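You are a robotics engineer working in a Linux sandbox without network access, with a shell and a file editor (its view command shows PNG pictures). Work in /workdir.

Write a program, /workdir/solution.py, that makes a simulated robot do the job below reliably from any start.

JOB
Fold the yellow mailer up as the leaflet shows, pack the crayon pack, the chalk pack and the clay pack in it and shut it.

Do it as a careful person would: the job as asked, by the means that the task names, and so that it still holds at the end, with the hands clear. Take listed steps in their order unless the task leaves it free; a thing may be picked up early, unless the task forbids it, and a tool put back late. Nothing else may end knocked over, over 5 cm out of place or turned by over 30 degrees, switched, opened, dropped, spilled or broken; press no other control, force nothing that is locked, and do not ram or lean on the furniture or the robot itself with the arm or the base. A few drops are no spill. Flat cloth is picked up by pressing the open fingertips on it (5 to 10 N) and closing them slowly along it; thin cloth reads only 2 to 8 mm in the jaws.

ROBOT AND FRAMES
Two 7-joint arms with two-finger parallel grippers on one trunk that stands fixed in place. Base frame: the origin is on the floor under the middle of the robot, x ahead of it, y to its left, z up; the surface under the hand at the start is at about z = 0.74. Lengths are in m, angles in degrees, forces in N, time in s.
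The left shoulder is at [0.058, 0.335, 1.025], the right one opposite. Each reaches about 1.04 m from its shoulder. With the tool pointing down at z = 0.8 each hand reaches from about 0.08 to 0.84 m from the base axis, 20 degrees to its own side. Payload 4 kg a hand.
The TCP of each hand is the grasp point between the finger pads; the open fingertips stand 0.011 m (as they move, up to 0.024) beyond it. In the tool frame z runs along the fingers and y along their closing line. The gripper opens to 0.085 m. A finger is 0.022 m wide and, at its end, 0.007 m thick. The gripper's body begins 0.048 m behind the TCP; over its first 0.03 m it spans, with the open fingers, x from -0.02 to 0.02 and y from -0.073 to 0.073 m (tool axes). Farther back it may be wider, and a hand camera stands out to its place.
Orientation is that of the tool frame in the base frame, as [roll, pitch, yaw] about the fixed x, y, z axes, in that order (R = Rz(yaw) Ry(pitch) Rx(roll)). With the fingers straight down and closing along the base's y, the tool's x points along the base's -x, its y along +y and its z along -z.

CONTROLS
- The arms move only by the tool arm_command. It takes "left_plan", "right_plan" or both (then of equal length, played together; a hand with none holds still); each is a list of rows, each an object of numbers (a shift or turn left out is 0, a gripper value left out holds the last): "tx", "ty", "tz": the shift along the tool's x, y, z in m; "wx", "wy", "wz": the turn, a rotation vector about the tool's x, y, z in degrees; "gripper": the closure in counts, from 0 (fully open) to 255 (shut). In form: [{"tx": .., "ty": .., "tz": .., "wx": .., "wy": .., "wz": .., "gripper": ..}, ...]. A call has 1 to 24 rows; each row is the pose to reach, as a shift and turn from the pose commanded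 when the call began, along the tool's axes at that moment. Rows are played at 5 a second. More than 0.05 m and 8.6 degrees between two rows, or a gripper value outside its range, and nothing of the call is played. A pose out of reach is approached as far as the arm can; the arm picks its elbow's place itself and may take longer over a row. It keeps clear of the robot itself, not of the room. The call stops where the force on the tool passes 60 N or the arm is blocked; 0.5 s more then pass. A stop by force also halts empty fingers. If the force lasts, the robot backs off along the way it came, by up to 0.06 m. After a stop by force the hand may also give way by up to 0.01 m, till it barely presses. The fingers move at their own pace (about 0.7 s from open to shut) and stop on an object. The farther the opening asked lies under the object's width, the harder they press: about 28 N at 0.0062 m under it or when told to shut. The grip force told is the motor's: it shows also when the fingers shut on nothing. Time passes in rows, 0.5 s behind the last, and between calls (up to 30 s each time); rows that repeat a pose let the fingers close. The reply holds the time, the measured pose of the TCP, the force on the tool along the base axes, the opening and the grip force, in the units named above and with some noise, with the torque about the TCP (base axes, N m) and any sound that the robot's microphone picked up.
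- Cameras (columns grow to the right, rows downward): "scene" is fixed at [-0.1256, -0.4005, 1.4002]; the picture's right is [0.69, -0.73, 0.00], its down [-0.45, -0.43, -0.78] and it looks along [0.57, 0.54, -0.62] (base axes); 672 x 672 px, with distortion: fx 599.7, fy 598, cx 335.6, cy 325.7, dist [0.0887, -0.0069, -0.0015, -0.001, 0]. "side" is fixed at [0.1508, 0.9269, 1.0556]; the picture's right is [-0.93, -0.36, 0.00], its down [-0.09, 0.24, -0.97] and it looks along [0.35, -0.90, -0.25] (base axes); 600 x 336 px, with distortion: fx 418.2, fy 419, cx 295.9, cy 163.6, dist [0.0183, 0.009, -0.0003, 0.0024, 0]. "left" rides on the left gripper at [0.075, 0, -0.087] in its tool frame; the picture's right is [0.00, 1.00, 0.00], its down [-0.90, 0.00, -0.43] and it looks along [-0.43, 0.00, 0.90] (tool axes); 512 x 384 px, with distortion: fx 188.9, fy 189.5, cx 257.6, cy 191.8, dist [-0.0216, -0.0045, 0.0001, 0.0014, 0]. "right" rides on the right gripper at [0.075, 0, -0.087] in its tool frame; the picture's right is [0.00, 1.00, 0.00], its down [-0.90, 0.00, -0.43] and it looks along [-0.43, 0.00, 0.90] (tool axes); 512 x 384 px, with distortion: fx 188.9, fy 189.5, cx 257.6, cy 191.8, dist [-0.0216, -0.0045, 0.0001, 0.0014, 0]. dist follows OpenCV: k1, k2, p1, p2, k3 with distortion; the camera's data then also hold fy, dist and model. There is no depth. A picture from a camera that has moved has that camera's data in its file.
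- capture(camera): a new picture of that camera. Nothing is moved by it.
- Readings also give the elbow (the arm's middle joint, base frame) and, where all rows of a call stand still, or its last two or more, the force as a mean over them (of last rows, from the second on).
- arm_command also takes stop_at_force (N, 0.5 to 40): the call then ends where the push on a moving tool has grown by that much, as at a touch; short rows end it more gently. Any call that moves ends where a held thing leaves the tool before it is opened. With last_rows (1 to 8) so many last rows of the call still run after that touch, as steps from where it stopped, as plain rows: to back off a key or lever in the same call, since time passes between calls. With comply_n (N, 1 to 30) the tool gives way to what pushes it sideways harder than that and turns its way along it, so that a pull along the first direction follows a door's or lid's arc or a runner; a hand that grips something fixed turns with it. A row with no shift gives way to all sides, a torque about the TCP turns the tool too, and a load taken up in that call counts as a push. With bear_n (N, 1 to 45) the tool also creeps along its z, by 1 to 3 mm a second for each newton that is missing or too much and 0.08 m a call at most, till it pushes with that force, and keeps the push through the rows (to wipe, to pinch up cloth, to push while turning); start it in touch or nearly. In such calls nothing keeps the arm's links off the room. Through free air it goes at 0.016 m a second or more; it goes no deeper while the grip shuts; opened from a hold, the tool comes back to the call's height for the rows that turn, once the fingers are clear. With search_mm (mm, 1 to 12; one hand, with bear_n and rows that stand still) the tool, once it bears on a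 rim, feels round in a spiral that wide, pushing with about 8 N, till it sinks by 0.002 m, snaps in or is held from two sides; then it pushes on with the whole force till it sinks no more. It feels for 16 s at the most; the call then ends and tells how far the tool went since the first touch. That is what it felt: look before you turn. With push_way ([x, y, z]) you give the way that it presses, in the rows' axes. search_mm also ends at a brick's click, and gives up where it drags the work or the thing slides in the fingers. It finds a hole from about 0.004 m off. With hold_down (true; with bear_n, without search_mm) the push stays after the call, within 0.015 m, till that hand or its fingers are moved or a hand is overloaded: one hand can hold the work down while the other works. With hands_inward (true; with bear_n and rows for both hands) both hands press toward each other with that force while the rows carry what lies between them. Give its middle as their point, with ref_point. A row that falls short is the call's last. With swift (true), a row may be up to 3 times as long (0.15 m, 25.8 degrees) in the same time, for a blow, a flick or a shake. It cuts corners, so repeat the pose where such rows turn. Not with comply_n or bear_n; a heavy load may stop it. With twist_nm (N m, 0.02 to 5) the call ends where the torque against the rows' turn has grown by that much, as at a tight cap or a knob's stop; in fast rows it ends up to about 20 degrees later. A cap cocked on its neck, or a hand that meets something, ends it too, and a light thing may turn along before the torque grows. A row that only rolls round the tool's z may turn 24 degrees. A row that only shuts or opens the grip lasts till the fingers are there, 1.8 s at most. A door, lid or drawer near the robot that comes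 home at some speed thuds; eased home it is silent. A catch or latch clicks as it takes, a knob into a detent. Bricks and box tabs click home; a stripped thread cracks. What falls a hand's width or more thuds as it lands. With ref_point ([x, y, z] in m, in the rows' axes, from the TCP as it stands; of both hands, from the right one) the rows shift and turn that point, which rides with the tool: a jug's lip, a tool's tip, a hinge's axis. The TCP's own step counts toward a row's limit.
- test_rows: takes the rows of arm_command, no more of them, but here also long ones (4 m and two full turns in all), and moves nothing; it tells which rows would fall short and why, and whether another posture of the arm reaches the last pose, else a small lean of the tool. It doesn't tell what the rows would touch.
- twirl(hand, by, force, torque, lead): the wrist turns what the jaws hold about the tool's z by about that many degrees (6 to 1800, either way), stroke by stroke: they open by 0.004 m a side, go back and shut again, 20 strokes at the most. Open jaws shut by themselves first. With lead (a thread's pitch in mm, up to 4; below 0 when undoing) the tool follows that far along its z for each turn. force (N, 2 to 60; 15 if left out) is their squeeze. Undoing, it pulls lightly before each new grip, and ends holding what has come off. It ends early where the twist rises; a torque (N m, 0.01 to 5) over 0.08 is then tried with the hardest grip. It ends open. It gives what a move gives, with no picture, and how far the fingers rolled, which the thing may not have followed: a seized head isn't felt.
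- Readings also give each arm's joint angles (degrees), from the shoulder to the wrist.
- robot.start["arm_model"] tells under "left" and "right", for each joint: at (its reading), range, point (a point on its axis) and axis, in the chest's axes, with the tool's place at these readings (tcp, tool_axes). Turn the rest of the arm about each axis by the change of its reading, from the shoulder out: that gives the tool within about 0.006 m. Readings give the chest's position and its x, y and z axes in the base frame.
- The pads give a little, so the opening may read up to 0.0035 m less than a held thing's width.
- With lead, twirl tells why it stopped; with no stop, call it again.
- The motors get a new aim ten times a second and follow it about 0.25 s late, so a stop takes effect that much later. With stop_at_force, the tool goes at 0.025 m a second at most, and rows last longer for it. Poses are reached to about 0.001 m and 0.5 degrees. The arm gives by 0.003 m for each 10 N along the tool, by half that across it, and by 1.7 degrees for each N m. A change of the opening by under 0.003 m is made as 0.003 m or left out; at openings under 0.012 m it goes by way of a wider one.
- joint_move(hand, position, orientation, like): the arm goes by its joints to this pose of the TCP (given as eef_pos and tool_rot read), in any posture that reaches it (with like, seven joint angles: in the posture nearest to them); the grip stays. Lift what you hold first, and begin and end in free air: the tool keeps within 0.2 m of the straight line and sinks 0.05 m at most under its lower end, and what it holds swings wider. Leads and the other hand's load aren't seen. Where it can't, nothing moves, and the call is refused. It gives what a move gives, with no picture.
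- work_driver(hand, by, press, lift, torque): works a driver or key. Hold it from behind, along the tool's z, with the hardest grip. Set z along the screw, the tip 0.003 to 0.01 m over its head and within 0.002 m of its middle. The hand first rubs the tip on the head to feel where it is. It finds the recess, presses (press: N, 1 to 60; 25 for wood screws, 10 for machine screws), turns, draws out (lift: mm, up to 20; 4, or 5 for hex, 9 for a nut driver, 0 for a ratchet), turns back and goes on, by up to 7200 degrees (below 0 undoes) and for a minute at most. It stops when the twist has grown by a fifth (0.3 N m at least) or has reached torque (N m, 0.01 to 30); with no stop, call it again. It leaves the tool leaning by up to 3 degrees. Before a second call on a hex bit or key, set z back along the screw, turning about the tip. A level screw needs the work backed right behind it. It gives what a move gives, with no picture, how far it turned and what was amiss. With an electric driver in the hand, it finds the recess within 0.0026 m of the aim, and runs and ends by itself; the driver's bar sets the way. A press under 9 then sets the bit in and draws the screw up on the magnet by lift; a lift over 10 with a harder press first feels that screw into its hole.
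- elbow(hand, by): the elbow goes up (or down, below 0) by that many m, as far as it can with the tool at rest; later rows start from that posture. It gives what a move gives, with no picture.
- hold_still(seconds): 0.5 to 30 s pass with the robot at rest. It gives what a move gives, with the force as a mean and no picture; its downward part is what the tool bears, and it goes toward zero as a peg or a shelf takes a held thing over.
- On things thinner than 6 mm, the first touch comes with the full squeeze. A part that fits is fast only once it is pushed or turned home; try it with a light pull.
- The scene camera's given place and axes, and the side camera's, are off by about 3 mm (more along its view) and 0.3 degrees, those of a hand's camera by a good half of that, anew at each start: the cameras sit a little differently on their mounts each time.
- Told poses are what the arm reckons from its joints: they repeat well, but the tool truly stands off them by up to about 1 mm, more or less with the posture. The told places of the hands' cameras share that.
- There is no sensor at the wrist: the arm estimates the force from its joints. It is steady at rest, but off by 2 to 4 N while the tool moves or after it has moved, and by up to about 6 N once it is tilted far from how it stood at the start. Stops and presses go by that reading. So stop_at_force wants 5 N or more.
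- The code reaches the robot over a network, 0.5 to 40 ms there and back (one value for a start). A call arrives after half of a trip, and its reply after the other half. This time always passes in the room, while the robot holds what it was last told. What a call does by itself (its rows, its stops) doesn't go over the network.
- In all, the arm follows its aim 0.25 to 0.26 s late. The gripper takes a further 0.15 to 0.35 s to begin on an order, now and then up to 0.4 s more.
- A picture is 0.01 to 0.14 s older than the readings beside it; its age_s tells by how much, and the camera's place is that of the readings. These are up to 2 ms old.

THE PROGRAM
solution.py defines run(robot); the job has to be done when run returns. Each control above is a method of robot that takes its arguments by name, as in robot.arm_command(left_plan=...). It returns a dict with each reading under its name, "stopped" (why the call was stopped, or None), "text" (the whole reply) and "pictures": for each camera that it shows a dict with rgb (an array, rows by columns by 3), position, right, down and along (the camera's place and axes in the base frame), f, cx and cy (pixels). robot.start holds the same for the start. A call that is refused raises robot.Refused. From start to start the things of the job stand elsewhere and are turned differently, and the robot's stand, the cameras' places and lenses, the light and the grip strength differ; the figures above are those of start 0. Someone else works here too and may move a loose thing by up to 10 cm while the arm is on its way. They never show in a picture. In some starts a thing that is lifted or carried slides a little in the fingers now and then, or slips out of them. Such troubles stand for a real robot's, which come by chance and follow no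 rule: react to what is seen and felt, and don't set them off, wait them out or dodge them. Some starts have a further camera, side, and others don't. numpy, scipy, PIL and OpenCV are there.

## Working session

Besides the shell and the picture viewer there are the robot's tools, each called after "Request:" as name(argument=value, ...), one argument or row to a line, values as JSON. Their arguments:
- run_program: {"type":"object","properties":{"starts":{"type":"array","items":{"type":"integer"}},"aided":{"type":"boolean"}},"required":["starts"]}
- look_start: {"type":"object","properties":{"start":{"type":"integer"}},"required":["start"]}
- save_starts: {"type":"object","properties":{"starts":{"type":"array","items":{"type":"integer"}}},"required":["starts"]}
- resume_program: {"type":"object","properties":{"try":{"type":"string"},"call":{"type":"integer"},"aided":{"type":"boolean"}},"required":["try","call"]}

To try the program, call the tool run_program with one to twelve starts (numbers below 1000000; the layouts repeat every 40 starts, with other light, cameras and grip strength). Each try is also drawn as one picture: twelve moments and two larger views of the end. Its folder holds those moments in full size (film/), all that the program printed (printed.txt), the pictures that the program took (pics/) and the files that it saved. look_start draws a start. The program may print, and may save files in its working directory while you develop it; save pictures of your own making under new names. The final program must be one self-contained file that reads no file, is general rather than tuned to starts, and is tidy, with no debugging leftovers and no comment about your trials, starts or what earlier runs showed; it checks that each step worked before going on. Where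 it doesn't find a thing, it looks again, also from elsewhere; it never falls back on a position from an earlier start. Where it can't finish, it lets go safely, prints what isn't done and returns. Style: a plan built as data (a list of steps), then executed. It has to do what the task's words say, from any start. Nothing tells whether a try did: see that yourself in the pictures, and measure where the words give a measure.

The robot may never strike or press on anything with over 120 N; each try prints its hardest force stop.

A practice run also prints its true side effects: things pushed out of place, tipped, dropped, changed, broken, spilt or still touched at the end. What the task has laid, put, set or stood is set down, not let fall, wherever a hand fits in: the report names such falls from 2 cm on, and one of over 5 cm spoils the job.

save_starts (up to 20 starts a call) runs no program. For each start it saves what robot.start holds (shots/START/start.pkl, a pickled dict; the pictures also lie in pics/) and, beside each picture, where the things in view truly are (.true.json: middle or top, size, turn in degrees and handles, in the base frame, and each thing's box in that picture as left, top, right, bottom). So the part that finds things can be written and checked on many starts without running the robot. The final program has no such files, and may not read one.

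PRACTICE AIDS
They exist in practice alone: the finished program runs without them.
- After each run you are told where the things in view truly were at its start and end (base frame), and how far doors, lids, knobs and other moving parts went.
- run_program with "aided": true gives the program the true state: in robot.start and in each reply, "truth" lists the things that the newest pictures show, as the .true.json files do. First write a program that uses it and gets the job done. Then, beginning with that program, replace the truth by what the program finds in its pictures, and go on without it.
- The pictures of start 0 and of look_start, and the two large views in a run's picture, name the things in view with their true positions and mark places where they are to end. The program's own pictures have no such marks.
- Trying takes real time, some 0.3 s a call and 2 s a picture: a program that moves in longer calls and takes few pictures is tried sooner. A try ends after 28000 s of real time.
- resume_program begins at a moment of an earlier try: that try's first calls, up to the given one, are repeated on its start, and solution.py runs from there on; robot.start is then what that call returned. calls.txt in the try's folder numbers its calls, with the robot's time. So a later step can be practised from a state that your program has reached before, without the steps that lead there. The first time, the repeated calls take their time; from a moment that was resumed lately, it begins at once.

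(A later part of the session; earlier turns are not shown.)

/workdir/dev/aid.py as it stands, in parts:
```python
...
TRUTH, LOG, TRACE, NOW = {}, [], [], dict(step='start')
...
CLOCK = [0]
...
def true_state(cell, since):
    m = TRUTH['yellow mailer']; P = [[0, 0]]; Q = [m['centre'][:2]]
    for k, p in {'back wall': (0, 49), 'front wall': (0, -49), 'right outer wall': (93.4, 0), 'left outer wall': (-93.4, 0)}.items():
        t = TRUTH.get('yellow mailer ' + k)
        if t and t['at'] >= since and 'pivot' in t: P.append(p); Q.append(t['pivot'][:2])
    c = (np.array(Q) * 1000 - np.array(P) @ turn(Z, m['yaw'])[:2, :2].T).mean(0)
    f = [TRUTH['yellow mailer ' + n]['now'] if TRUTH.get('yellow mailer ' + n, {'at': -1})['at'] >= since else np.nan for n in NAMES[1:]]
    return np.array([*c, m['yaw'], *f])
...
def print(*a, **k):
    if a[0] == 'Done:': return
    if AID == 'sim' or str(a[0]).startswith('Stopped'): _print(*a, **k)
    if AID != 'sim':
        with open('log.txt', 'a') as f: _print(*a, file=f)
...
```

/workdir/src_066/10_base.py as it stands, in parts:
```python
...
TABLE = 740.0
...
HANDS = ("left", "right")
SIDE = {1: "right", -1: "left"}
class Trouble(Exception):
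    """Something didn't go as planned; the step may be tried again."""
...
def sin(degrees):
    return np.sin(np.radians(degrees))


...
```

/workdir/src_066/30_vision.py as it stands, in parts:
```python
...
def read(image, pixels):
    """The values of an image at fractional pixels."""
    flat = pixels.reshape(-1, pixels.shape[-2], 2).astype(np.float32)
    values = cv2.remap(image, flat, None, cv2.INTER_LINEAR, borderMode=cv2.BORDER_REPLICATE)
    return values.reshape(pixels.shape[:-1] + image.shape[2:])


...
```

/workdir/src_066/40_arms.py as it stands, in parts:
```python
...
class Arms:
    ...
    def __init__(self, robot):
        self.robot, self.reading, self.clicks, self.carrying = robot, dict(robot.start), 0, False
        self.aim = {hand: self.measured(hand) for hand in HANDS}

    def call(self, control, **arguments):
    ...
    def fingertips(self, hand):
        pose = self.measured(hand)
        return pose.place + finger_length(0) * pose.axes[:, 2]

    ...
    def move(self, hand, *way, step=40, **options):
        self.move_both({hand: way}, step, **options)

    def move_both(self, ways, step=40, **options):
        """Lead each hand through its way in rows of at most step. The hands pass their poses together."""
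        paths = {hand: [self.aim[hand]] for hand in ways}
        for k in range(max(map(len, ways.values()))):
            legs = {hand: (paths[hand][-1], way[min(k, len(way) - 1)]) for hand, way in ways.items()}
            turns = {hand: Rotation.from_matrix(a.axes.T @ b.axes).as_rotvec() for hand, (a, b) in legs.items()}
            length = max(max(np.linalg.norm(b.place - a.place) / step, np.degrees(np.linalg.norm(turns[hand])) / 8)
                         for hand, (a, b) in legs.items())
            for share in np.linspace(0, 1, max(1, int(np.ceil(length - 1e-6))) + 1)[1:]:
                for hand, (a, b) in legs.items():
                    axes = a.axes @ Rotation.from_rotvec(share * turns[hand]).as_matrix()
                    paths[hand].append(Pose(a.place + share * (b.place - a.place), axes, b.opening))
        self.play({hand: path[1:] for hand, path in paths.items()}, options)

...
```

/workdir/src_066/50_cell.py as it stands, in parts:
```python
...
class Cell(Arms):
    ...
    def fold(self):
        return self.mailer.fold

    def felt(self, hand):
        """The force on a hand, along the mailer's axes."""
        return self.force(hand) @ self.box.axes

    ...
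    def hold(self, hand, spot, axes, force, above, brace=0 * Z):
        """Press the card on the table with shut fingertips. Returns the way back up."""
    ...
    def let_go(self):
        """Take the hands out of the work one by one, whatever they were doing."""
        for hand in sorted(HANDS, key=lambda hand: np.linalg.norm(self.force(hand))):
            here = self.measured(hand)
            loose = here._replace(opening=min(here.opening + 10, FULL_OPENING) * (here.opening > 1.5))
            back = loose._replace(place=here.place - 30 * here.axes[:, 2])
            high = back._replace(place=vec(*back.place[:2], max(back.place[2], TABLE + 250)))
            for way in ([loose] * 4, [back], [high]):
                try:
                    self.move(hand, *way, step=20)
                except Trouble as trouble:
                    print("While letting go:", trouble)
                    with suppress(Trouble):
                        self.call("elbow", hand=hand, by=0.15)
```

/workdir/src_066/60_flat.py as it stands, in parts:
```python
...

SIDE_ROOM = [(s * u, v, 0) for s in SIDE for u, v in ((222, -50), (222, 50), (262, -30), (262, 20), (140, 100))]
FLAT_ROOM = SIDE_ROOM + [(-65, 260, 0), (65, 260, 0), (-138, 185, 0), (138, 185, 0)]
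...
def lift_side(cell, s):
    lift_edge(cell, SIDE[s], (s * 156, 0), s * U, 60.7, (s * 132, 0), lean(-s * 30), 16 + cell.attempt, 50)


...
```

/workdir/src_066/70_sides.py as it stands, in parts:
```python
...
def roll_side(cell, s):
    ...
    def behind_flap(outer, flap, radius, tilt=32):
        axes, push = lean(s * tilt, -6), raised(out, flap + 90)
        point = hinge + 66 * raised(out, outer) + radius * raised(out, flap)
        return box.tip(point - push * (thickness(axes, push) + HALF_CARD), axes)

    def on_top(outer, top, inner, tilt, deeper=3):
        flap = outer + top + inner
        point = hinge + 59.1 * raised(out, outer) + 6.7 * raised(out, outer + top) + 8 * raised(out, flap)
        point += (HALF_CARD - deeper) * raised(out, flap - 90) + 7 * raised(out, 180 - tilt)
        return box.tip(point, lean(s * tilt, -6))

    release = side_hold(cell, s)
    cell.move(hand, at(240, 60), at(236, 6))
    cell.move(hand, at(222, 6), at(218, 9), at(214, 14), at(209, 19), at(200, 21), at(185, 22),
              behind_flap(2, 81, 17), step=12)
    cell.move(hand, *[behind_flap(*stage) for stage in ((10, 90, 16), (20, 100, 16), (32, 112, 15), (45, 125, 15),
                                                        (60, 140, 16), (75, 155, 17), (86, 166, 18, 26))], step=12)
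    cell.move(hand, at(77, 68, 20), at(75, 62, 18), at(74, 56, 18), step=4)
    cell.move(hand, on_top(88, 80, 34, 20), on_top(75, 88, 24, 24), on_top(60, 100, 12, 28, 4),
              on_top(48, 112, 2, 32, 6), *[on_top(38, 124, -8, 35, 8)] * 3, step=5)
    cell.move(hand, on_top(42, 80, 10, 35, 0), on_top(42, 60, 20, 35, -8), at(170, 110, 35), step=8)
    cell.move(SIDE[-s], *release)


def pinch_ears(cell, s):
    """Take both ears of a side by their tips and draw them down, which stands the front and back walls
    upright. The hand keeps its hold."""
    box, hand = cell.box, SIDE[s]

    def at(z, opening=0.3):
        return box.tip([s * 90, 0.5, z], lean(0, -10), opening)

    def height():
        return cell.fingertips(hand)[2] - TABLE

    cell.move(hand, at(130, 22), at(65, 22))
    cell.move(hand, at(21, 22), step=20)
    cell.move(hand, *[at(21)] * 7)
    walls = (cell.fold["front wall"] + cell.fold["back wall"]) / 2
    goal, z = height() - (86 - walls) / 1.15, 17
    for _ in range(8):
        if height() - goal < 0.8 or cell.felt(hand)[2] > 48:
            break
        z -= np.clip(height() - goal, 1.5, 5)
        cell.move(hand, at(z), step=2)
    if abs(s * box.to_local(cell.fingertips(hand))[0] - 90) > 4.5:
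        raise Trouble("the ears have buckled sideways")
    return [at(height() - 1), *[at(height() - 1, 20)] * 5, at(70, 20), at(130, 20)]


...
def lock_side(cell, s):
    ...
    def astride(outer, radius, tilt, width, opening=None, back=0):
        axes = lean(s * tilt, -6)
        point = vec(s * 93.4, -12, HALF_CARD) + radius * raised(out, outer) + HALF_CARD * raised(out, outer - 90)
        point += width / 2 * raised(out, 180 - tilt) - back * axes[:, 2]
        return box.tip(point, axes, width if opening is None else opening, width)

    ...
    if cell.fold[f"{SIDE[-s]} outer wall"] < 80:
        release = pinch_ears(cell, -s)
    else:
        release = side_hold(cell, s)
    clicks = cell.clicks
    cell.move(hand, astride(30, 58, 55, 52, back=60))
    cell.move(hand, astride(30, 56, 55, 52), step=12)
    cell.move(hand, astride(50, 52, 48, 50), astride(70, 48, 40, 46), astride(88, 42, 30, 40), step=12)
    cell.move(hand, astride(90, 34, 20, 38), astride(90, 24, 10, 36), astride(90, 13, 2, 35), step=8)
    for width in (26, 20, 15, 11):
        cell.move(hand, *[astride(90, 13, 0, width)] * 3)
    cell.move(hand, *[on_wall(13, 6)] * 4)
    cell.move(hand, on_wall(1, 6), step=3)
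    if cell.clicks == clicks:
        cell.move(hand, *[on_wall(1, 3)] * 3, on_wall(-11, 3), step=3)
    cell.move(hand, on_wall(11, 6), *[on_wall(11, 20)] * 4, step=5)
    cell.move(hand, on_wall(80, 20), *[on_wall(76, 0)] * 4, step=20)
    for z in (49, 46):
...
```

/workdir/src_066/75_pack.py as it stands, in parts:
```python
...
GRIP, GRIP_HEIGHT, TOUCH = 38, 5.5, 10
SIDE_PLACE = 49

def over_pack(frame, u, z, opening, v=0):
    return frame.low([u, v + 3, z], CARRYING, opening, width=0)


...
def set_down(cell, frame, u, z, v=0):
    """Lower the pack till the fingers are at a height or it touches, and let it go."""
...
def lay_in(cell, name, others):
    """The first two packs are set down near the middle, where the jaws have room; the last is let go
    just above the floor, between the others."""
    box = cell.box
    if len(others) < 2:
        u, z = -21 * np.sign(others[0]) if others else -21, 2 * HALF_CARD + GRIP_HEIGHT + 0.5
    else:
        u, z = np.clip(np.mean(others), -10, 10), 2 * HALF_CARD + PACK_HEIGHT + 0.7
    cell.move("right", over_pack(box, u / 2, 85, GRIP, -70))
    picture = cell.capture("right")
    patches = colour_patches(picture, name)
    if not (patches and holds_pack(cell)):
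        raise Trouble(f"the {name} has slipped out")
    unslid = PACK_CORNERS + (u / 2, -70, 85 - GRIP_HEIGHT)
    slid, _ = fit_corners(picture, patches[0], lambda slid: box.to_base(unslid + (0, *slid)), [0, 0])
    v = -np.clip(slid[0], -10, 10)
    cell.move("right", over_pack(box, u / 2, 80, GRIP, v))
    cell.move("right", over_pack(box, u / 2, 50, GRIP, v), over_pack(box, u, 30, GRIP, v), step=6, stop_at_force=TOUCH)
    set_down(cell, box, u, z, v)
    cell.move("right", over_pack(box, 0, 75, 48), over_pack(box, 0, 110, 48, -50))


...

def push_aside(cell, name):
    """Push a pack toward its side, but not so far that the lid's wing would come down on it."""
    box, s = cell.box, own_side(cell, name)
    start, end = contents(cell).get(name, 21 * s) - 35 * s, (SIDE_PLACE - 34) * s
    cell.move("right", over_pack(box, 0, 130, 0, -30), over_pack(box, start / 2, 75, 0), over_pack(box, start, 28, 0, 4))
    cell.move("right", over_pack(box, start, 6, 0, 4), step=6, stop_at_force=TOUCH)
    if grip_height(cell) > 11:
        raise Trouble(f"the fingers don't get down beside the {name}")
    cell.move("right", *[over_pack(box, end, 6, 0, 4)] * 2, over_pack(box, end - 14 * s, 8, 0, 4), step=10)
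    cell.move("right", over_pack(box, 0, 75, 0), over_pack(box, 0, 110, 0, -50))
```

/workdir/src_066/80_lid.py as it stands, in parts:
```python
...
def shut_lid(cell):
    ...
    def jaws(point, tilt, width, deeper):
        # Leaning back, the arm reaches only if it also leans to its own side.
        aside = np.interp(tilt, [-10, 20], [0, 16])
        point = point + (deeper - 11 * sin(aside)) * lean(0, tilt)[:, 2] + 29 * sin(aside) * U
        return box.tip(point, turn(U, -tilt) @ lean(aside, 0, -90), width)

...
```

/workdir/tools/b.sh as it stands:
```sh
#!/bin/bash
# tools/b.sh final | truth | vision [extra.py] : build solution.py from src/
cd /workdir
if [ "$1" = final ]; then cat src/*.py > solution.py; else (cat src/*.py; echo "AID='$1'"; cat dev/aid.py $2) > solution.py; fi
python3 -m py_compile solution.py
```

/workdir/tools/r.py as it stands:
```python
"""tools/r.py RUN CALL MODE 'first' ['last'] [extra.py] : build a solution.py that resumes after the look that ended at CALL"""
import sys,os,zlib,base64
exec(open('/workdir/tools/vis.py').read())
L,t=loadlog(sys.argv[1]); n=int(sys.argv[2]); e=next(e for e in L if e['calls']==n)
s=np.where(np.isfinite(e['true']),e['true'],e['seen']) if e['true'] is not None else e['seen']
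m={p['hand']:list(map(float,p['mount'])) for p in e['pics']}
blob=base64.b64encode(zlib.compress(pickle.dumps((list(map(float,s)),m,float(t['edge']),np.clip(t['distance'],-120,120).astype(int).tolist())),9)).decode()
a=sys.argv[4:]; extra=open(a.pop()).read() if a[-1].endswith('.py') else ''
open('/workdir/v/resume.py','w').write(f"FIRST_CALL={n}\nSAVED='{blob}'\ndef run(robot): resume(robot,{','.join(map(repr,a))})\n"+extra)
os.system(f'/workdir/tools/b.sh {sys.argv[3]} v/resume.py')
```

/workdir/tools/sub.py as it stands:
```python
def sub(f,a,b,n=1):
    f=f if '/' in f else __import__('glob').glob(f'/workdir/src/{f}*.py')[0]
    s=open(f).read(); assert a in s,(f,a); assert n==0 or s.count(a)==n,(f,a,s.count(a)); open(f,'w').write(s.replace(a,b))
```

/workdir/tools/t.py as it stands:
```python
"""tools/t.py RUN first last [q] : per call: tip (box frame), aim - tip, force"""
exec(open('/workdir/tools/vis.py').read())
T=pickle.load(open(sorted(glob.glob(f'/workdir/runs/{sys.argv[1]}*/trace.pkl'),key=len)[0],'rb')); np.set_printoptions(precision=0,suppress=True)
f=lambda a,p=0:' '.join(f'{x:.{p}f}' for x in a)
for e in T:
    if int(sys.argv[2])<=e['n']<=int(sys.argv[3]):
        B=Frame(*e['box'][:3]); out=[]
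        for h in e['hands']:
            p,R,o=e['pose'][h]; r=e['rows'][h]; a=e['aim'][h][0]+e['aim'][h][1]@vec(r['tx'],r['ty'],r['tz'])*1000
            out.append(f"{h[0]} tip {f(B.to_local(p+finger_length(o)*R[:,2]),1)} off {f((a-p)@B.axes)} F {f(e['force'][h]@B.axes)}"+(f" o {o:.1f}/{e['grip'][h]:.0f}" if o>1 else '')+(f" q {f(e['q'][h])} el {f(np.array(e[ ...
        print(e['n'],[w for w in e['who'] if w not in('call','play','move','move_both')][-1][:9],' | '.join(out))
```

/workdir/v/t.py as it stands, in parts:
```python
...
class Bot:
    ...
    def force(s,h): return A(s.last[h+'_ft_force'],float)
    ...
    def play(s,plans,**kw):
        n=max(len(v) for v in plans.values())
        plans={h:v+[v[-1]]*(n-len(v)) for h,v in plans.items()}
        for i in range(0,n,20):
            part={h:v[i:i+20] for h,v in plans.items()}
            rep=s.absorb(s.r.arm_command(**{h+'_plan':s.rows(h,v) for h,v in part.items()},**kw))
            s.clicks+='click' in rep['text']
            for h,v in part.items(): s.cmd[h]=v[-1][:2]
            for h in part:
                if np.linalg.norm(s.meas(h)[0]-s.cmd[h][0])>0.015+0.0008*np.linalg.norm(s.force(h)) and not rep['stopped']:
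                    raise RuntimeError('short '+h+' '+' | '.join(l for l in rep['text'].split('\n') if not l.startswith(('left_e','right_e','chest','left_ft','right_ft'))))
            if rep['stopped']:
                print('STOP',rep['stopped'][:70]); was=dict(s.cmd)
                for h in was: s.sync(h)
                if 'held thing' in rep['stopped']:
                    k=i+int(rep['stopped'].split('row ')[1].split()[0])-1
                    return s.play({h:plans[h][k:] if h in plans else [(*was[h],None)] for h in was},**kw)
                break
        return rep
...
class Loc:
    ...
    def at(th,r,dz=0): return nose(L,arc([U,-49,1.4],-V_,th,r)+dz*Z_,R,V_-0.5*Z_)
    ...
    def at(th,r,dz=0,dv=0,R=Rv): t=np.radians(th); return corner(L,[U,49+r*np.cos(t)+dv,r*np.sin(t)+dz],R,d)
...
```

```bash
cd /workdir; cat > /tmp/e1.py <<'EOF'
exec(open('tools/sub.py').read())
# roll entry
sub('60','16 + cell.attempt, 50)','16 + cell.attempt, 54)')
sub('60','(262, -30), (262, 20)','(266, -30), (266, 20)')
sub('70','''    cell.move(hand, at(240, 60), at(236, 6))
    cell.move(hand, at(222, 6), at(218, 9), at(214, 14), at(209, 19), at(200, 21), at(185, 22),
              behind_flap(2, 81, 17), step=12)
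''','''    cell.move(hand, at(230, 60), at(229, 30))
    cell.move_freely(hand, at(228, 6), at(219, 6), at(216, 9), at(213, 14), at(209, 19), at(200, 21), at(185, 22),
                     behind_flap(2, 81, 17), step=12, most=20)
''')
sub('40','''    def move_both(self, ways''','''    def move_freely(self, hand, *way, step, most):
        """A move in which the hand should meet less than a force."""
        self.move(hand, *way, step=step, stop_at_force=most)
        if self.aim[hand] is not way[-1] and np.linalg.norm(self.aim[hand].place - way[-1].place) > 3:
            raise Trouble(f"something is in the way of the {hand} hand")

    def move_both(self, ways''')
sub('40','if self.aim[hand] is not way[-1] and np.linalg','if np.linalg')
sub('70','''    cell.move(hand, astride(90, 34, 20, 38), astride(90, 24, 10, 36), astride(90, 13, 2, 35), step=8)
''','''    cell.move_freely(hand, astride(90, 34, 20, 38), astride(90, 24, 10, 36), astride(90, 13, 2, 35), step=8, most=30)
''')
# lid
sub('80','29 * sin(aside) * U','11 * sin(aside) * U')
sub('75','SIDE_PLACE = 49','SIDE_PLACE = 48')
EOF
python3 /tmp/e1.py; tools/b.sh final; cat tools/dry2.py | head -40; for r in 80 82 88 95 96 97 107 110 113 100; do python3 tools/t.py 066_start$r 225 320 | grep lock_side | awk '{print}' | sed -n '3,4p;20,21p' | cut -c1-80 | tr '\n' ';'; echo; done
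```

```text
"""kinematic dry run of src/: for each step and mailer place, the least joint margin (deg; X = unreachable)"""
import sys,glob,pickle
exec(''.join(open(f).read() for f in sorted(glob.glob('/workdir/src/*.py'))))
A=np.array; Rot=Rotation; exec(open('/workdir/dev/kin.py').read())
S=pickle.load(open('/workdir/shots/34/start.pkl','rb')); arms={h:Arm(S,h) for h in HANDS}
Q0=dict(left=[-24,30,-58,85,25,80,147],right=[-16,28,-50,80,21,82,146])
class Fake:
    class Refused(Exception): pass
    def __init__(s): s.q={h:np.radians(Q0[h]) for h in HANDS}; s.pose={h:arms[h].fk(s.q[h])[:2] for h in HANDS}; s.worst=(99,''); s.start=s.rep(); s.cross=9
    def rep(s):
        r=dict(stopped=None,text='')
        for h in HANDS: r.update({h+'_eef_pos':s.pose[h][0],h+'_tool_rot':Rot.from_matrix(s.pose[h][1]).as_euler('xyz',degrees=True),h+'_ft_force':[0,0,0],h+'_opening':0.0416})
        return r
    def arm_command(s,left_plan=None,right_plan=None):
        for h,pl in (('left',left_plan),('right',right_plan)):
            p0,R0=s.pose[h]
            for k,r in enumerate(pl or []):
                p=p0+R0@A([r[k] for k in('tx','ty','tz')]); R=R0@Rot.from_rotvec([r[k] for k in('wx','wy','wz')],degrees=True).as_matrix(); s.pose[h]=(p,R)
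                if k%2 and k<len(pl)-1: continue
                s.q[h],e=arms[h].ik(p,R,s.q[h],push=0.15); mg=np.degrees(np.minimum(s.q[h]-arms[h].lo,arms[h].hi-s.q[h]))
                s.worst=min(s.worst,(-1 if e>1e-3 else mg.min(),f'{h[0]}{mg.argmin()+1}'))
                w=p-0.312*R[:,2]
                if h=='right' and w[1]>0.1: s.cross=min(s.cross,w[0])
        return s.rep()
def hold(self,hand,spot,axes,force,above,brace=0):
    p=vec(*spot,3.5); self.move(hand,self.box.low([*spot,above],axes),self.box.low(p+give(axes,-force*Z),axes)); return [self.box.low(p+8*Z,axes)]
Cell.hold=hold; Cell.capture=lambda s,h:None; Cell.glance=lambda *a:None; pick_pack=lambda c,n:c.move('right',over_pack(c.box,300,95,GRIP))
def trial(step,folds,x,y):
    f=Fake(); c=Cell(f); c.mailer=Mailer([x,y,WORK_YAW]+[0]*16).changed(folds); c.park(); step.act(c,*step.arguments); c.mailer=c.mailer.changed(step.likely); c.park(); return f
places=[tuple(map(int,a.split(','))) for a in sys.argv[2:]]; folds={}; print(' '*22,*[f'{x},{y}'.ljust(11) for x,y in places])
for step in PLAN:
    if step.act is not drag and any(k in step.name for k in sys.argv[1].split(',')):
        R=[trial(step,folds,*p) for p in places]
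        print(step.name[-22:].ljust(22),*[((f"{'X' if f.worst[0]<0 else round(f.worst[0])}:{f.worst[1]}" if f.worst[0]<14 else '.')+(f' w{f.cross*1000:.0f}' if f.cross<0.3 else '')).ljust(11) for f in R],flush=True)
    folds.update(step.likely)
261 lock_side r tip 79.2 -12.3 52.4 off -0 0 1 F 2 1 4 o 39.5/0;262 lock_side r tip 77.1 -12.5 13.5 off 0 0 1 F -2 -1 2 o 34.0/1;301 lock_side l tip -77.7 -12.2 15.7 off 0 0 -1 F -2 1 2 o 34.5/0;302 lock_side l tip -81.9 -12.5 14.5 off 0 0 -0 F 0 -2 -2 o 26.0/5;
252 lock_side r tip 79.3 -11.0 53.5 off -0 -1 -0 F 2 -0 -0 o 40.3/1;253 lock_side r tip 77.0 -11.0 14.7 off 0 -1 0 F -0 -0 2 o 33.8/1;292 lock_side l tip -127.0 -12.2 48.9 off -1 0 1 F 0 -0 2 o 52.4/0;293 lock_side l tip -77.9 -11.7 53.8 off -1 -0 -1 F 2 0 0 o 40.3/1;
254 lock_side r tip 79.5 -10.8 52.7 off -0 -1 1 F 0 0 3 o 40.4/0;255 lock_side r tip 77.1 -10.7 15.1 off 0 -1 -0 F -2 -1 3 o 34.8/1;294 lock_side l tip -78.4 -12.4 53.7 off -1 0 -0 F -2 -0 1 o 40.0/0;295 lock_side l tip -78.6 -11.8 17.3 off 1 -0 -2 F -4 -1 6 o 34.8/2;
247 lock_side r tip 79.6 -12.9 52.1 off -1 1 1 F 3 -1 -0 o 40.3/1;248 lock_side r tip 77.7 -11.7 13.9 off -0 -0 1 F 0 -0 1 o 34.6/0;287 lock_side l tip -78.9 -12.8 16.6 off 2 1 -1 F -3 0 6 o 36.1/1;288 lock_side l tip -82.4 -12.9 14.7 off 1 1 -0 F 2 1 2 o 26.2/2;
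237 lock_side r tip 78.6 -12.5 53.7 off 0 0 -0 F 0 -0 0 o 40.4/0;238 lock_side r tip 76.9 -12.8 16.1 off 0 1 -1 F -0 -0 4 o 34.1/1;277 lock_side l tip -127.5 -11.5 49.5 off -0 -1 0 F -1 0 3 o 52.4/0;278 lock_side l tip -79.3 -12.5 54.1 off 0 1 -1 F -3 1 3 o 40.8/0;
256 lock_side r tip 78.2 -11.2 53.8 off 1 -1 -1 F 0 0 -2 o 40.3/0;257 lock_side r tip 76.5 -11.2 15.5 off 1 -1 -1 F -3 1 1 o 34.3/1;296 lock_side l tip -78.6 -12.0 54.0 off -0 0 -1 F -4 -0 2 o 39.9/0;297 lock_side l tip -77.2 -12.3 17.2 off 0 0 -2 F -4 -1 6 o 35.3/1;
239 lock_side r tip 78.6 -12.1 54.7 off 0 -0 -1 F 1 -1 -2 o 40.0/0;240 lock_side r tip 77.1 -11.7 19.0 off 0 -0 -4 F 1 -1 2 o 33.9/1;280 lock_side l tip -78.1 -11.1 17.0 off 1 -1 -2 F -2 1 7 o 35.1/1;281 lock_side l tip -82.2 -11.1 15.6 off 0 -1 -1 F -2 1 4 o 27.3/4;
243 lock_side r tip 80.2 -11.7 51.1 off -1 -0 2 F -0 -2 2 o 39.9/0;244 lock_side r tip 78.1 -11.6 12.5 off -1 -0 2 F -1 -0 2 o 34.6/1;283 lock_side l tip -77.8 -10.9 16.1 off 1 -1 -1 F -2 -0 6 o 36.1/2;284 lock_side l tip -82.2 -11.1 14.8 off 0 -1 -0 F -1 -3 3 o 27.7/3;
238 lock_side r tip 77.7 -12.2 53.6 off 1 0 -0 F 2 -0 0 o 40.0/0;239 lock_side r tip 76.7 -12.6 17.4 off 1 1 -2 F 1 0 4 o 34.8/2;278 lock_side l tip -78.5 -12.4 54.3 off -0 1 -1 F -5 1 1 o 40.3/1;279 lock_side l tip -77.9 -12.1 17.8 off 1 0 -3 F -5 -2 7 o 35.2/1;
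255 lock_side r tip 79.2 -10.6 51.8 off -0 -1 1 F 2 -1 0 o 40.0/0;256 lock_side r tip 77.3 -10.4 13.8 off 0 -2 1 F 0 -2 1 o 34.8/1;295 lock_side l tip -127.8 -13.0 49.6 off 0 1 -0 F 1 1 2 o 52.2/0;296 lock_side l tip -78.7 -12.5 53.9 off -0 0 -1 F 1 1 -0 o 40.0/1;
```

```bash
cd /workdir; cat > /tmp/e2.py <<'EOF'
exec(open('tools/sub.py').read())
sub('70','step=8, most=30)','step=8, most=25)')
sub('40','''        self.robot, self.reading, self.clicks, self.carrying = robot, dict(robot.start), 0, False
''','''        self.robot, self.reading, self.clicks, self.carrying = robot, dict(robot.start), 0, False
        self.last_moved = None
''')
sub('40','''        self.move_both({hand: way}, step, **options)
''','''        self.last_moved = hand
        self.move_both({hand: way}, step, **options)
''')
sub('50','''one by one, whatever they were doing."""
        for hand in sorted(HANDS, key=lambda hand: np.linalg.norm(self.force(hand))):''','''one by one, whatever they were doing; the one that holds it goes last."""
        for hand in sorted(HANDS, key=lambda hand: hand != self.last_moved):''')
sub('70','def at(z, opening=0.3):','def at(z, opening=2.0):')
sub('75','''    v = -np.clip(slid[0], -10, 10)
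''','''    v = 1.5 - 0.8 * np.clip(slid[0], -12, 12)
''')
sub('75','''    set_down(cell, box, u, z, v)
''','''    cell.move("right", over_pack(box, u, 26, GRIP, v + 4), stop_at_force=TOUCH)
    set_down(cell, box, u, z, v + 4)
''')
sub('75','''    """The first two packs are set down near the middle, where the jaws have room; the last is let go
    just above the floor, between the others."""''','''    """The first two packs are set down near the middle, where the jaws have room; the last is let go
    just above the floor, between the others. All keep to the back, out of the tuck flap's way."""''')
s=open('src/75_pack.py').read()
a=s.index('def push_aside'); s=s[:a]+s[a:].replace(', 0, 4)',', 0, 7)'); open('src/75_pack.py','w').write(s)
EOF
python3 /tmp/e2.py; sed -n '/^def push_aside/,$p' src/75_pack.py; sed -i 's/def arm_command(s,left_plan=None,right_plan=None)/def arm_command(s,left_plan=None,right_plan=None,**k)/' tools/dry2.py; python3 tools/dry2.py 'ear,walls,roll' 432,300 432,320 445,330 2>&1 | tail -12;  python3 tools/r.py 066_start119 253 vision 'lock the right' 'lock the right'
```

```text
def push_aside(cell, name):
    """Push a pack toward its side, but not so far that the lid's wing would come down on it."""
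    box, s = cell.box, own_side(cell, name)
    start, end = contents(cell).get(name, 21 * s) - 35 * s, (SIDE_PLACE - 34) * s
    cell.move("right", over_pack(box, 0, 130, 0, -30), over_pack(box, start / 2, 75, 0), over_pack(box, start, 28, 0, 7))
    cell.move("right", over_pack(box, start, 6, 0, 7), step=6, stop_at_force=TOUCH)
    if grip_height(cell) > 11:
        raise Trouble(f"the fingers don't get down beside the {name}")
    cell.move("right", *[over_pack(box, end, 6, 0, 7)] * 2, over_pack(box, end - 14 * s, 8, 0, 7), step=10)
    cell.move("right", over_pack(box, 0, 75, 0), over_pack(box, 0, 110, 0, -50))


                       432,300     432,320     445,330    
the right front ear in 6:l7        6:l7        6:l7       
 the right back ear in 6:l7        6:l7        6:l7       
 the left front ear in 6:l7        6:l7        6:l7       
d the left back ear in 2:l7        0:l6        X:l6       
push the walls upright 6:l7 w298   6:l7 w298   6:l7       
ll the right side over 6:l7        6:l7        6:l7       
oll the left side over 3:l7        3:l7        2:l7       
```

Request:
resume_program(
  try="066_start119",
  call=253,
  aided=true,
)

```text
start 119: the program ran to its end; ended at 428 s after 28 calls; force stops 0; side effects: none; picture: runs/067_start119/film.png
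truly, at the start (base frame, m): yellow mailer middle [0.339, 0.141, 0.741], turned -103.0 degrees; crayon pack middle [0.4, -0.099, 0.753], turned -97.0 degrees; yellow mailer inside top [0.343, 0.14, 0.743], turned -103.0 degrees; chalk pack middle [0.479, -0.115, 0.753], turned -106.0 degrees; clay pack middle [0.557, -0.131, 0.753], turned -98.0 degrees; art goods tray middle [0.479, -0.115, 0.747], turned -101.0 degrees; green plug middle [0.527, -0.277, 0.746], turned -90.0 degrees; green plug middle [0.527, -0.303, 0.746], turned -90.0 degrees; yellow mailer left lid wing middle [0.514, 0.205, 0.741], turned to 0.0 degrees (shut 90.0, open 0.0); blue plug middle [0.527, -0.337, 0.746], turned -90.0 degrees; yellow mailer right lid wing middle [0.466, 0.004, 0.741], turned to 0.0 degrees (shut 90.0, open 0.0); green lead middle [0.641, -0.29, 0.743]; yellow mailer lid middle [0.491, 0.105, 0.741], turned to -0.0 degrees (shut 90.0, open 0.0); yellow mailer left back ear middle [0.44, 0.231, 0.741], turned to 0.0 degrees (shut 90.0, open 0.0); yellow mailer tuck flap middle [0.562, 0.088, 0.741], turned to -0.0 degrees (shut 90.0, open 0.0); blue plug middle [0.527, -0.363, 0.746], turned -90.0 degrees
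truly, at the end (base frame, m): yellow mailer middle [0.457, 0.253, 0.741], turned -93.0 degrees; crayon pack middle [0.414, -0.045, 0.753], turned -108.0 degrees; yellow mailer inside top [0.461, 0.253, 0.743], turned -93.0 degrees; chalk pack middle [0.488, -0.075, 0.753], turned -117.0 degrees; clay pack middle [0.562, -0.104, 0.753], turned -109.0 degrees; yellow mailer tuck flap middle [0.497, 0.251, 0.919], turned to 21.5 degrees (shut 90.0, open 0.0); yellow mailer left lid wing middle [0.511, 0.354, 0.848], turned to 0.1 degrees (shut 90.0, open 0.0); yellow mailer right lid wing middle [0.501, 0.147, 0.848], turned to 1.4 degrees (shut 90.0, open 0.0); yellow mailer right wall top middle [0.453, 0.163, 0.8], turned to 94.1 degrees (shut 90.0, open 0.0); yellow mailer lid middle [0.507, 0.25, 0.848], turned to 0.6 degrees (shut 90.0, open 0.0); yellow mailer right outer wall middle [0.453, 0.159, 0.771], turned to 89.5 degrees (shut 90.0, open 0.0); yellow mailer right front ear middle [0.425, 0.164, 0.77], turned to 89.4 degrees (shut 90.0, open 0.0); yellow mailer left front ear middle [0.433, 0.344, 0.77], turned to 88.9 degrees (shut 90.0, open 0.0); yellow mailer right inner wall middle [0.453, 0.166, 0.771], turned to 85.2 degrees (shut 90.0, open 0.0); yellow mailer left back ear middle [0.489, 0.342, 0.77], turned to 89.0 degrees (shut 90.0, open 0.0); yellow mailer right back ear middle [0.481, 0.161, 0.77], turned to 89.4 degrees (shut 90.0, open 0.0)
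truly, parts that move: yellow mailer left lid wing turns from 90 (shut) to 0 (open) degrees: 0 at the start, 0 to 0.1 on the way, 0.1 at the end; yellow mailer right lid wing turns from 90 (shut) to 0 (open) degrees: 0 at the start, 0 to 3.3 on the way, 1.4 at the end; yellow mailer lid turns from 90 (shut) to 0 (open) degrees: -0 at the start, -0 to 13.7 on the way, 0.6 at the end; yellow mailer left back ear turns from 90 (shut) to 0 (open) degrees: 0 at the start, -16.9 to 172 on the way, 89 at the end; yellow mailer tuck flap turns from 90 (shut) to 0 (open) degrees: -0 at the start, -0 to 48 on the way, 21.5 at the end; yellow mailer left inner wall turns from 90 (shut) to 0 (open) degrees: -0 at the start, -0.5 to 46.6 on the way, 19.1 at the end; yellow mailer left wall top turns from 90 (shut) to 0 (open) degrees: -0 at the start, -0 to 12 on the way, 0.6 at the end; yellow mailer left outer wall turns from 90 (shut) to 0 (open) degrees: -0 at the start, -0.1 to 0.3 on the way, 0.3 at the end
```

```bash
cd /workdir; cat runs/067_start119/log.txt; python3 tools/t.py 067_start119 254 285
```

```text
[256 388s F3] start: [456.6 252.2 -92. ]  | q0.95 [-0.5  0.3 -0.3] 
   [272] heard: click
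[281 428s F24] lock the right side: [457.4 253.1 -93. ] fw=94 bw=87 lid=1 rbe=89 row=90 rwt=94 riw=85 lfe=89 lbe=89 | q0.93 [-1.1 -0.6  0.3] rbe-16 rwt+8 lfe+5 lbe+5
254 hover l tip -151.2 -16.8 289.7 off 0 -0 0 F 1 -3 1 | r tip 148.8 -32.2 290.0 off -0 -1 0 F 1 -2 -1
257 pinch_ear l tip -90.2 -0.8 64.6 off 0 1 0 F -0 -1 2 o 22.1/0
258 pinch_ear l tip -90.6 -0.5 20.9 off 1 1 0 F 0 0 2 o 22.1/0
259 pinch_ear l tip -90.6 -0.5 20.9 off 1 1 0 F -0 0 2 o 3.1/9
260 pinch_ear l tip -90.3 0.7 14.8 off 0 -0 -3 F -1 -2 7 o 2.7/9
261 pinch_ear l tip -90.5 0.9 9.6 off 0 -0 -3 F -0 -1 6 o 3.1/9
262 pinch_ear l tip -90.7 0.8 7.3 off 1 -0 -3 F -1 -1 5 o 3.1/9
263 lock_side r tip 179.6 -18.3 84.4 off -1 -0 0 F 3 -2 -1 o 52.4/0
264 lock_side r tip 128.6 -11.0 49.8 off -1 -1 -0 F 3 -1 -2 o 52.4/1
265 lock_side r tip 80.4 -11.1 53.0 off -1 -1 0 F 3 -1 1 o 40.8/1
266 move_free r tip 77.7 -11.6 15.0 off -0 -0 -0 F 2 -0 2 o 34.7/1
267 lock_side r tip 83.0 -11.7 13.9 off -1 -0 1 F 0 -0 1 o 25.8/0
268 lock_side r tip 86.1 -11.2 14.4 off -1 -1 0 F 0 -2 0 o 22.4/6
269 lock_side r tip 88.4 -11.3 14.1 off -1 -1 0 F 0 -1 2 o 17.7/9
270 lock_side r tip 90.6 -11.4 14.0 off -1 -1 0 F 2 -1 1 o 12.2/4
271 lock_side r tip 90.6 -11.9 14.0 off -1 -0 0 F 2 -2 1 o 9.2/10
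272 lock_side r tip 90.1 -11.2 11.4 off -0 -1 -9 F 7 -4 15 o 9.2/11
273 lock_side r tip 90.3 -11.1 12.0 off -0 -1 1 F 2 0 0 o 19.7/0
274 lock_side r tip 90.6 -12.1 77.1 off -1 0 1 F 3 -3 1
275 lock_side r tip 88.7 -11.4 62.2 off 1 -1 -13 F 5 -5 23
276 lock_side r tip 89.8 -11.7 69.7 off -0 -0 0 F 0 -1 0
277 lock_side r tip 90.4 -11.7 129.9 off -1 -0 0 F 2 -2 -1
278 lock_side l tip -90.6 0.2 130.5 off 1 0 -1 F -1 -0 -1 o 20.1/0
279 hover l tip -151.6 -18.4 290.2 off 1 0 -0 F 0 -2 -1 | r tip 149.1 -31.9 290.1 off -0 -0 -0 F 0 -2 1
```

```bash
cd /workdir; python3 - <<'EOF'
exec(open('tools/sub.py').read())
sub('70','def at(z, opening=2.0):','def at(z, opening=1.7):')
sub('70','''    upright. The hand keeps its hold."""''','''    upright. The grip is light, for the ears have to slide toward each other in it. The hand keeps its hold."""''')
EOF
cat > v/x1.py <<'EOF'
_pinch = pinch_ears
def pinch_ears(cell, s):
    w = cell.fold['front wall'], cell.fold['back wall']
    r = _pinch(cell, s); t0 = CLOCK[0]; cell.call('capture', camera='scene'); t = true_state(cell, t0) if 'yellow mailer' in TRUTH else None
    if t is not None: print('    pinch seen', np.round(w), 'now', t[3:5].round(), 'tip z', round(cell.fingertips(SIDE[s])[2] - TABLE, 1), 'F', cell.felt(SIDE[s]).round(), 'grip', cell.reading[SIDE[s] + '_gripper_force'])
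    return r
EOF
tools/b.sh vision v/x1.py
cat tools/s.py
```

```text
"""tools/s.py RUN : terse summary: repeats, troubles, pose errors"""
import glob,re,sys
for d in sorted(glob.glob(f'/workdir/runs/{sys.argv[1]}*')):
    out=[]; prev=''; worst=0; last=''
    for l in open(d+'/log.txt').read().split('\n'):
        m=re.match(r'\[(\d+) (\d+)s F(\d+)\] ([^:]*):(.*?)\| q([\d.]+) \[([^\]]*)\](.*)',l)
        if m:
            name=re.sub(r'\b(the|pack|wall|in|up|over) ?','',m[4]).strip(); err=max(abs(float(x)) for x in m[7].split()[:2]); worst=max(worst,err)
            if m[4]==prev or m[4].startswith('bring the mailer'): out.append(f'{m[1]} again {name}')
            if float(m[6])<0.7 or err>3.5: out.append(f'{m[1]} {name} q{m[6]} err{err}')
            prev=m[4]; last=f'{m[1]} {m[2]}s {name} '+' '.join(re.findall(r'lid=\d+|tuck=\d+',m[5]))
        elif l.startswith(('Trouble','While')): out.append(re.sub(r"Trouble with |the |'","",l)[:95])
        elif l.startswith('Stopped'): out.append(l[:l.find('Not done')][:400])
        elif 'thud' in l: out.append(l.strip()[:40])
        elif l.strip().startswith('packs'): packs=re.sub(r'[. ]+',' ',l.strip()[5:]).replace('[ ','[').replace(' ]',']')
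    print('==',d.split('start')[-1],f'end {last} err{worst}',locals().pop('packs','')); out and print('   ','; '.join(out))
```

Request:
run_program(
  starts=[84,107,110,98,99,101,102,103,104,105],
  aided=true,
)

```text
start 84: the program ran to its end; ended at 796 s after 514 calls; force stops 0; side effects: none; picture: runs/068_start84/film.png
truly, at the start (base frame, m): yellow mailer middle [0.351, 0.32, 0.741], turned -83.0 degrees; crayon pack middle [0.348, -0.045, 0.753], turned -80.0 degrees; yellow mailer inside top [0.355, 0.321, 0.743], turned -83.0 degrees; chalk pack middle [0.428, -0.037, 0.753], turned -89.0 degrees; clay pack middle [0.507, -0.029, 0.753], turned -81.0 degrees; art goods tray middle [0.428, -0.037, 0.747], turned -84.0 degrees; yellow mailer left lid wing middle [0.491, 0.443, 0.741], turned to 0.0 degrees (shut 90.0, open 0.0); yellow mailer left back ear middle [0.413, 0.44, 0.741], turned to 0.0 degrees (shut 90.0, open 0.0); yellow mailer right inner wall middle [0.375, 0.134, 0.741], turned to -0.0 degrees (shut 90.0, open 0.0); yellow mailer right wall top middle [0.371, 0.165, 0.741], turned to -0.0 degrees (shut 90.0, open 0.0); yellow mailer left inner wall middle [0.326, 0.506, 0.741], turned to -0.0 degrees (shut 90.0, open 0.0); yellow mailer left wall top middle [0.33, 0.475, 0.741], turned to -0.0 degrees (shut 90.0, open 0.0); yellow mailer left outer wall middle [0.335, 0.442, 0.741], turned to -0.0 degrees (shut 90.0, open 0.0); yellow mailer lid middle [0.505, 0.34, 0.741], turned to -0.0 degrees (shut 90.0, open 0.0); yellow mailer tuck flap middle [0.577, 0.35, 0.741], turned to -0.0 degrees (shut 90.0, open 0.0); yellow mailer back wall middle [0.429, 0.33, 0.741], turned to -0.0 degrees (shut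 90.0, open 0.0)
truly, at the end (base frame, m): yellow mailer middle [0.467, 0.198, 0.741], turned -95.0 degrees; crayon pack middle [0.472, 0.242, 0.751], turned -5.0 degrees; yellow mailer inside top [0.471, 0.197, 0.743], turned -95.0 degrees; chalk pack middle [0.462, 0.143, 0.751], turned -7.0 degrees; clay pack middle [0.47, 0.188, 0.751], turned -6.0 degrees; yellow mailer left wall top middle [0.475, 0.288, 0.8], turned to 94.6 degrees (shut 90.0, open 0.0); yellow mailer right wall top middle [0.459, 0.108, 0.8], turned to 94.0 degrees (shut 90.0, open 0.0); yellow mailer left lid wing middle [0.475, 0.278, 0.777], turned to 93.8 degrees (shut 90.0, open 0.0); yellow mailer right lid wing middle [0.461, 0.117, 0.777], turned to 93.1 degrees (shut 90.0, open 0.0); yellow mailer left outer wall middle [0.475, 0.291, 0.771], turned to 89.6 degrees (shut 90.0, open 0.0); yellow mailer right outer wall middle [0.458, 0.105, 0.771], turned to 89.6 degrees (shut 90.0, open 0.0); yellow mailer left front ear middle [0.447, 0.29, 0.77], turned to 89.4 degrees (shut 90.0, open 0.0); yellow mailer left inner wall middle [0.474, 0.284, 0.771], turned to 84.6 degrees (shut 90.0, open 0.0); yellow mailer right front ear middle [0.431, 0.11, 0.77], turned to 89.4 degrees (shut 90.0, open 0.0); yellow mailer right inner wall middle [0.459, 0.112, 0.771], turned to 85.3 degrees (shut 90.0, open 0.0); yellow mailer left back ear middle [0.502, 0.285, 0.769], turned to 89.4 degrees (shut 90.0, open 0.0)
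truly, parts that move: yellow mailer left lid wing turns from 90 (shut) to 0 (open) degrees: 0 at the start, 0 to 172 on the way, 93.8 at the end; yellow mailer left back ear turns from 90 (shut) to 0 (open) degrees: 0 at the start, -16.1 to 172 on the way, 89.4 at the end; yellow mailer right inner wall turns from 90 (shut) to 0 (open) degrees: -0 at the start, -0.1 to 99.1 on the way, 85.3 at the end; yellow mailer right wall top turns from 90 (shut) to 0 (open) degrees: -0 at the start, -0 to 107.9 on the way, 94 at the end; yellow mailer left inner wall turns from 90 (shut) to 0 (open) degrees: -0 at the start, -0.1 to 110 on the way, 84.6 at the end; yellow mailer left wall top turns from 90 (shut) to 0 (open) degrees: -0 at the start, -0 to 106 on the way, 94.6 at the end; yellow mailer left outer wall turns from 90 (shut) to 0 (open) degrees: -0 at the start, -0.1 to 90.5 on the way, 89.6 at the end; yellow mailer lid turns from 90 (shut) to 0 (open) degrees: -0 at the start, -13.3 to 91.5 on the way, 91.5 at the end

start 107: the program ran to its end; ended at 759 s after 481 calls; force stops 0; side effects: none; picture: runs/068_start107/film.png
truly, at the start (base frame, m): yellow mailer middle [0.314, 0.275, 0.741], turned -122.0 degrees; crayon pack middle [0.47, -0.099, 0.753], turned 101.0 degrees; yellow mailer inside top [0.317, 0.273, 0.743], turned -122.0 degrees; chalk pack middle [0.391, -0.11, 0.753], turned 92.0 degrees; clay pack middle [0.312, -0.12, 0.753], turned 100.0 degrees; blue plug middle [0.477, -0.337, 0.746], turned -90.0 degrees; blue plug middle [0.477, -0.363, 0.746], turned -90.0 degrees; green plug middle [0.477, -0.303, 0.746], turned -90.0 degrees; green plug middle [0.477, -0.277, 0.746], turned -90.0 degrees;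 blue lead middle [0.591, -0.35, 0.743]; green lead middle [0.591, -0.29, 0.743]; yellow mailer left back ear middle [0.438, 0.33, 0.741], turned to 0.0 degrees (shut 90.0, open 0.0); yellow mailer left inner wall middle [0.412, 0.435, 0.741], turned to -0.0 degrees (shut 90.0, open 0.0); yellow mailer left wall top middle [0.396, 0.408, 0.741], turned to -0.0 degrees (shut 90.0, open 0.0); yellow mailer left lid wing middle [0.5, 0.282, 0.741], turned to 0.0 degrees (shut 90.0, open 0.0); yellow mailer left outer wall middle [0.378, 0.38, 0.741], turned to -0.0 degrees (shut 90.0, open 0.0)
truly, at the end (base frame, m): yellow mailer middle [0.464, 0.131, 0.741], turned -95.0 degrees; crayon pack middle [0.472, 0.176, 0.751], turned 170.0 degrees; yellow mailer inside top [0.468, 0.131, 0.743], turned -95.0 degrees; chalk pack middle [0.461, 0.081, 0.751], turned 176.0 degrees; clay pack middle [0.464, 0.128, 0.751], turned 174.0 degrees; yellow mailer left wall top middle [0.471, 0.221, 0.8], turned to 94.1 degrees (shut 90.0, open 0.0); yellow mailer right wall top middle [0.456, 0.041, 0.8], turned to 93.9 degrees (shut 90.0, open 0.0); yellow mailer left lid wing middle [0.472, 0.211, 0.777], turned to 93.8 degrees (shut 90.0, open 0.0); yellow mailer right lid wing middle [0.458, 0.051, 0.777], turned to 93.3 degrees (shut 90.0, open 0.0); yellow mailer left outer wall middle [0.472, 0.224, 0.771], turned to 89.5 degrees (shut 90.0, open 0.0); yellow mailer left front ear middle [0.443, 0.223, 0.77], turned to 89.4 degrees (shut 90.0, open 0.0); yellow mailer left inner wall middle [0.471, 0.217, 0.771], turned to 85.2 degrees (shut 90.0, open 0.0); yellow mailer right outer wall middle [0.456, 0.038, 0.771], turned to 89.5 degrees (shut 90.0, open 0.0); yellow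 mailer right front ear middle [0.428, 0.044, 0.77], turned to 89.4 degrees (shut 90.0, open 0.0); yellow mailer right inner wall middle [0.456, 0.045, 0.771], turned to 85.4 degrees (shut 90.0, open 0.0); yellow mailer left back ear middle [0.498, 0.219, 0.769], turned to 89.4 degrees (shut 90.0, open 0.0)
truly, parts that move: yellow mailer left back ear turns from 90 (shut) to 0 (open) degrees: 0 at the start, -15.8 to 172 on the way, 89.4 at the end; yellow mailer left inner wall turns from 90 (shut) to 0 (open) degrees: -0 at the start, -0.1 to 109.5 on the way, 85.2 at the end; yellow mailer left wall top turns from 90 (shut) to 0 (open) degrees: -0 at the start, -0 to 109.2 on the way, 94.1 at the end; yellow mailer left lid wing turns from 90 (shut) to 0 (open) degrees: 0 at the start, 0 to 172 on the way, 93.8 at the end; yellow mailer left outer wall turns from 90 (shut) to 0 (open) degrees: -0 at the start, -0.1 to 90.4 on the way, 89.5 at the end; yellow mailer lid turns from 90 (shut) to 0 (open) degrees: -0 at the start, -12.9 to 91.5 on the way, 91.5 at the end; yellow mailer back wall turns from 90 (shut) to 0 (open) degrees: -0 at the start, -0 to 144.9 on the way, 91.3 at the end; yellow mailer right lid wing turns from 90 (shut) to 0 (open) degrees: 0 at the start, 0 to 172 on the way, 93.3 at the end

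start 110: the program ran to its end; ended at 731 s after 465 calls; force stops 0; side effects: none; picture: runs/068_start110/film.png
truly, at the start (base frame, m): yellow mailer middle [0.394, 0.307, 0.741], turned -85.0 degrees; crayon pack middle [0.368, -0.06, 0.753], turned -92.0 degrees; yellow mailer inside top [0.398, 0.308, 0.743], turned -85.0 degrees; chalk pack middle [0.447, -0.068, 0.753], turned -101.0 degrees; clay pack middle [0.527, -0.077, 0.753], turned -93.0 degrees; art goods tray middle [0.447, -0.068, 0.747], turned -96.0 degrees; yellow mailer left lid wing middle [0.54, 0.423, 0.741], turned to 0.0 degrees (shut 90.0, open 0.0); yellow mailer left back ear middle [0.462, 0.425, 0.741], turned to 0.0 degrees (shut 90.0, open 0.0); yellow mailer right inner wall middle [0.41, 0.12, 0.741], turned to -0.0 degrees (shut 90.0, open 0.0); yellow mailer left inner wall middle [0.378, 0.494, 0.741], turned to -0.0 degrees (shut 90.0, open 0.0); yellow mailer left wall top middle [0.381, 0.463, 0.741], turned to -0.0 degrees (shut 90.0, open 0.0); yellow mailer right wall top middle [0.408, 0.152, 0.741], turned to -0.0 degrees (shut 90.0, open 0.0); yellow mailer left outer wall middle [0.384, 0.43, 0.741], turned to -0.0 degrees (shut 90.0, open 0.0); green plug middle [0.527, -0.227, 0.746], turned -90.0 degrees; yellow mailer lid middle [0.549, 0.32, 0.741], turned to -0.0 degrees (shut 90.0, open 0.0); yellow mailer right outer wall middle [0.405, 0.185, 0.741], turned to -0.0 degrees (shut 90.0, open 0.0)
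truly, at the end (base frame, m): yellow mailer middle [0.466, 0.148, 0.741], turned -95.0 degrees; crayon pack middle [0.472, 0.196, 0.751], turned -5.0 degrees; yellow mailer inside top [0.47, 0.148, 0.743], turned -95.0 degrees; chalk pack middle [0.463, 0.097, 0.751], turned -6.0 degrees; clay pack middle [0.466, 0.147, 0.751], turned -6.0 degrees; yellow mailer left wall top middle [0.474, 0.238, 0.8], turned to 94.6 degrees (shut 90.0, open 0.0); yellow mailer right wall top middle [0.458, 0.058, 0.8], turned to 94.1 degrees (shut 90.0, open 0.0); yellow mailer left lid wing middle [0.474, 0.228, 0.777], turned to 93.4 degrees (shut 90.0, open 0.0); yellow mailer right lid wing middle [0.46, 0.067, 0.777], turned to 93.1 degrees (shut 90.0, open 0.0); yellow mailer left outer wall middle [0.474, 0.241, 0.771], turned to 89.6 degrees (shut 90.0, open 0.0); yellow mailer right outer wall middle [0.457, 0.055, 0.771], turned to 89.6 degrees (shut 90.0, open 0.0); yellow mailer left front ear middle [0.446, 0.24, 0.77], turned to 89.4 degrees (shut 90.0, open 0.0); yellow mailer left inner wall middle [0.473, 0.234, 0.771], turned to 84.7 degrees (shut 90.0, open 0.0); yellow mailer right front ear middle [0.43, 0.061, 0.77], turned to 89.4 degrees (shut 90.0, open 0.0); yellow mailer right inner wall middle [0.458, 0.062, 0.771], turned to 85.2 degrees (shut 90.0, open 0.0); yellow mailer left back ear middle [0.5, 0.235, 0.769], turned to 89.4 degrees (shut 90.0, open 0.0)
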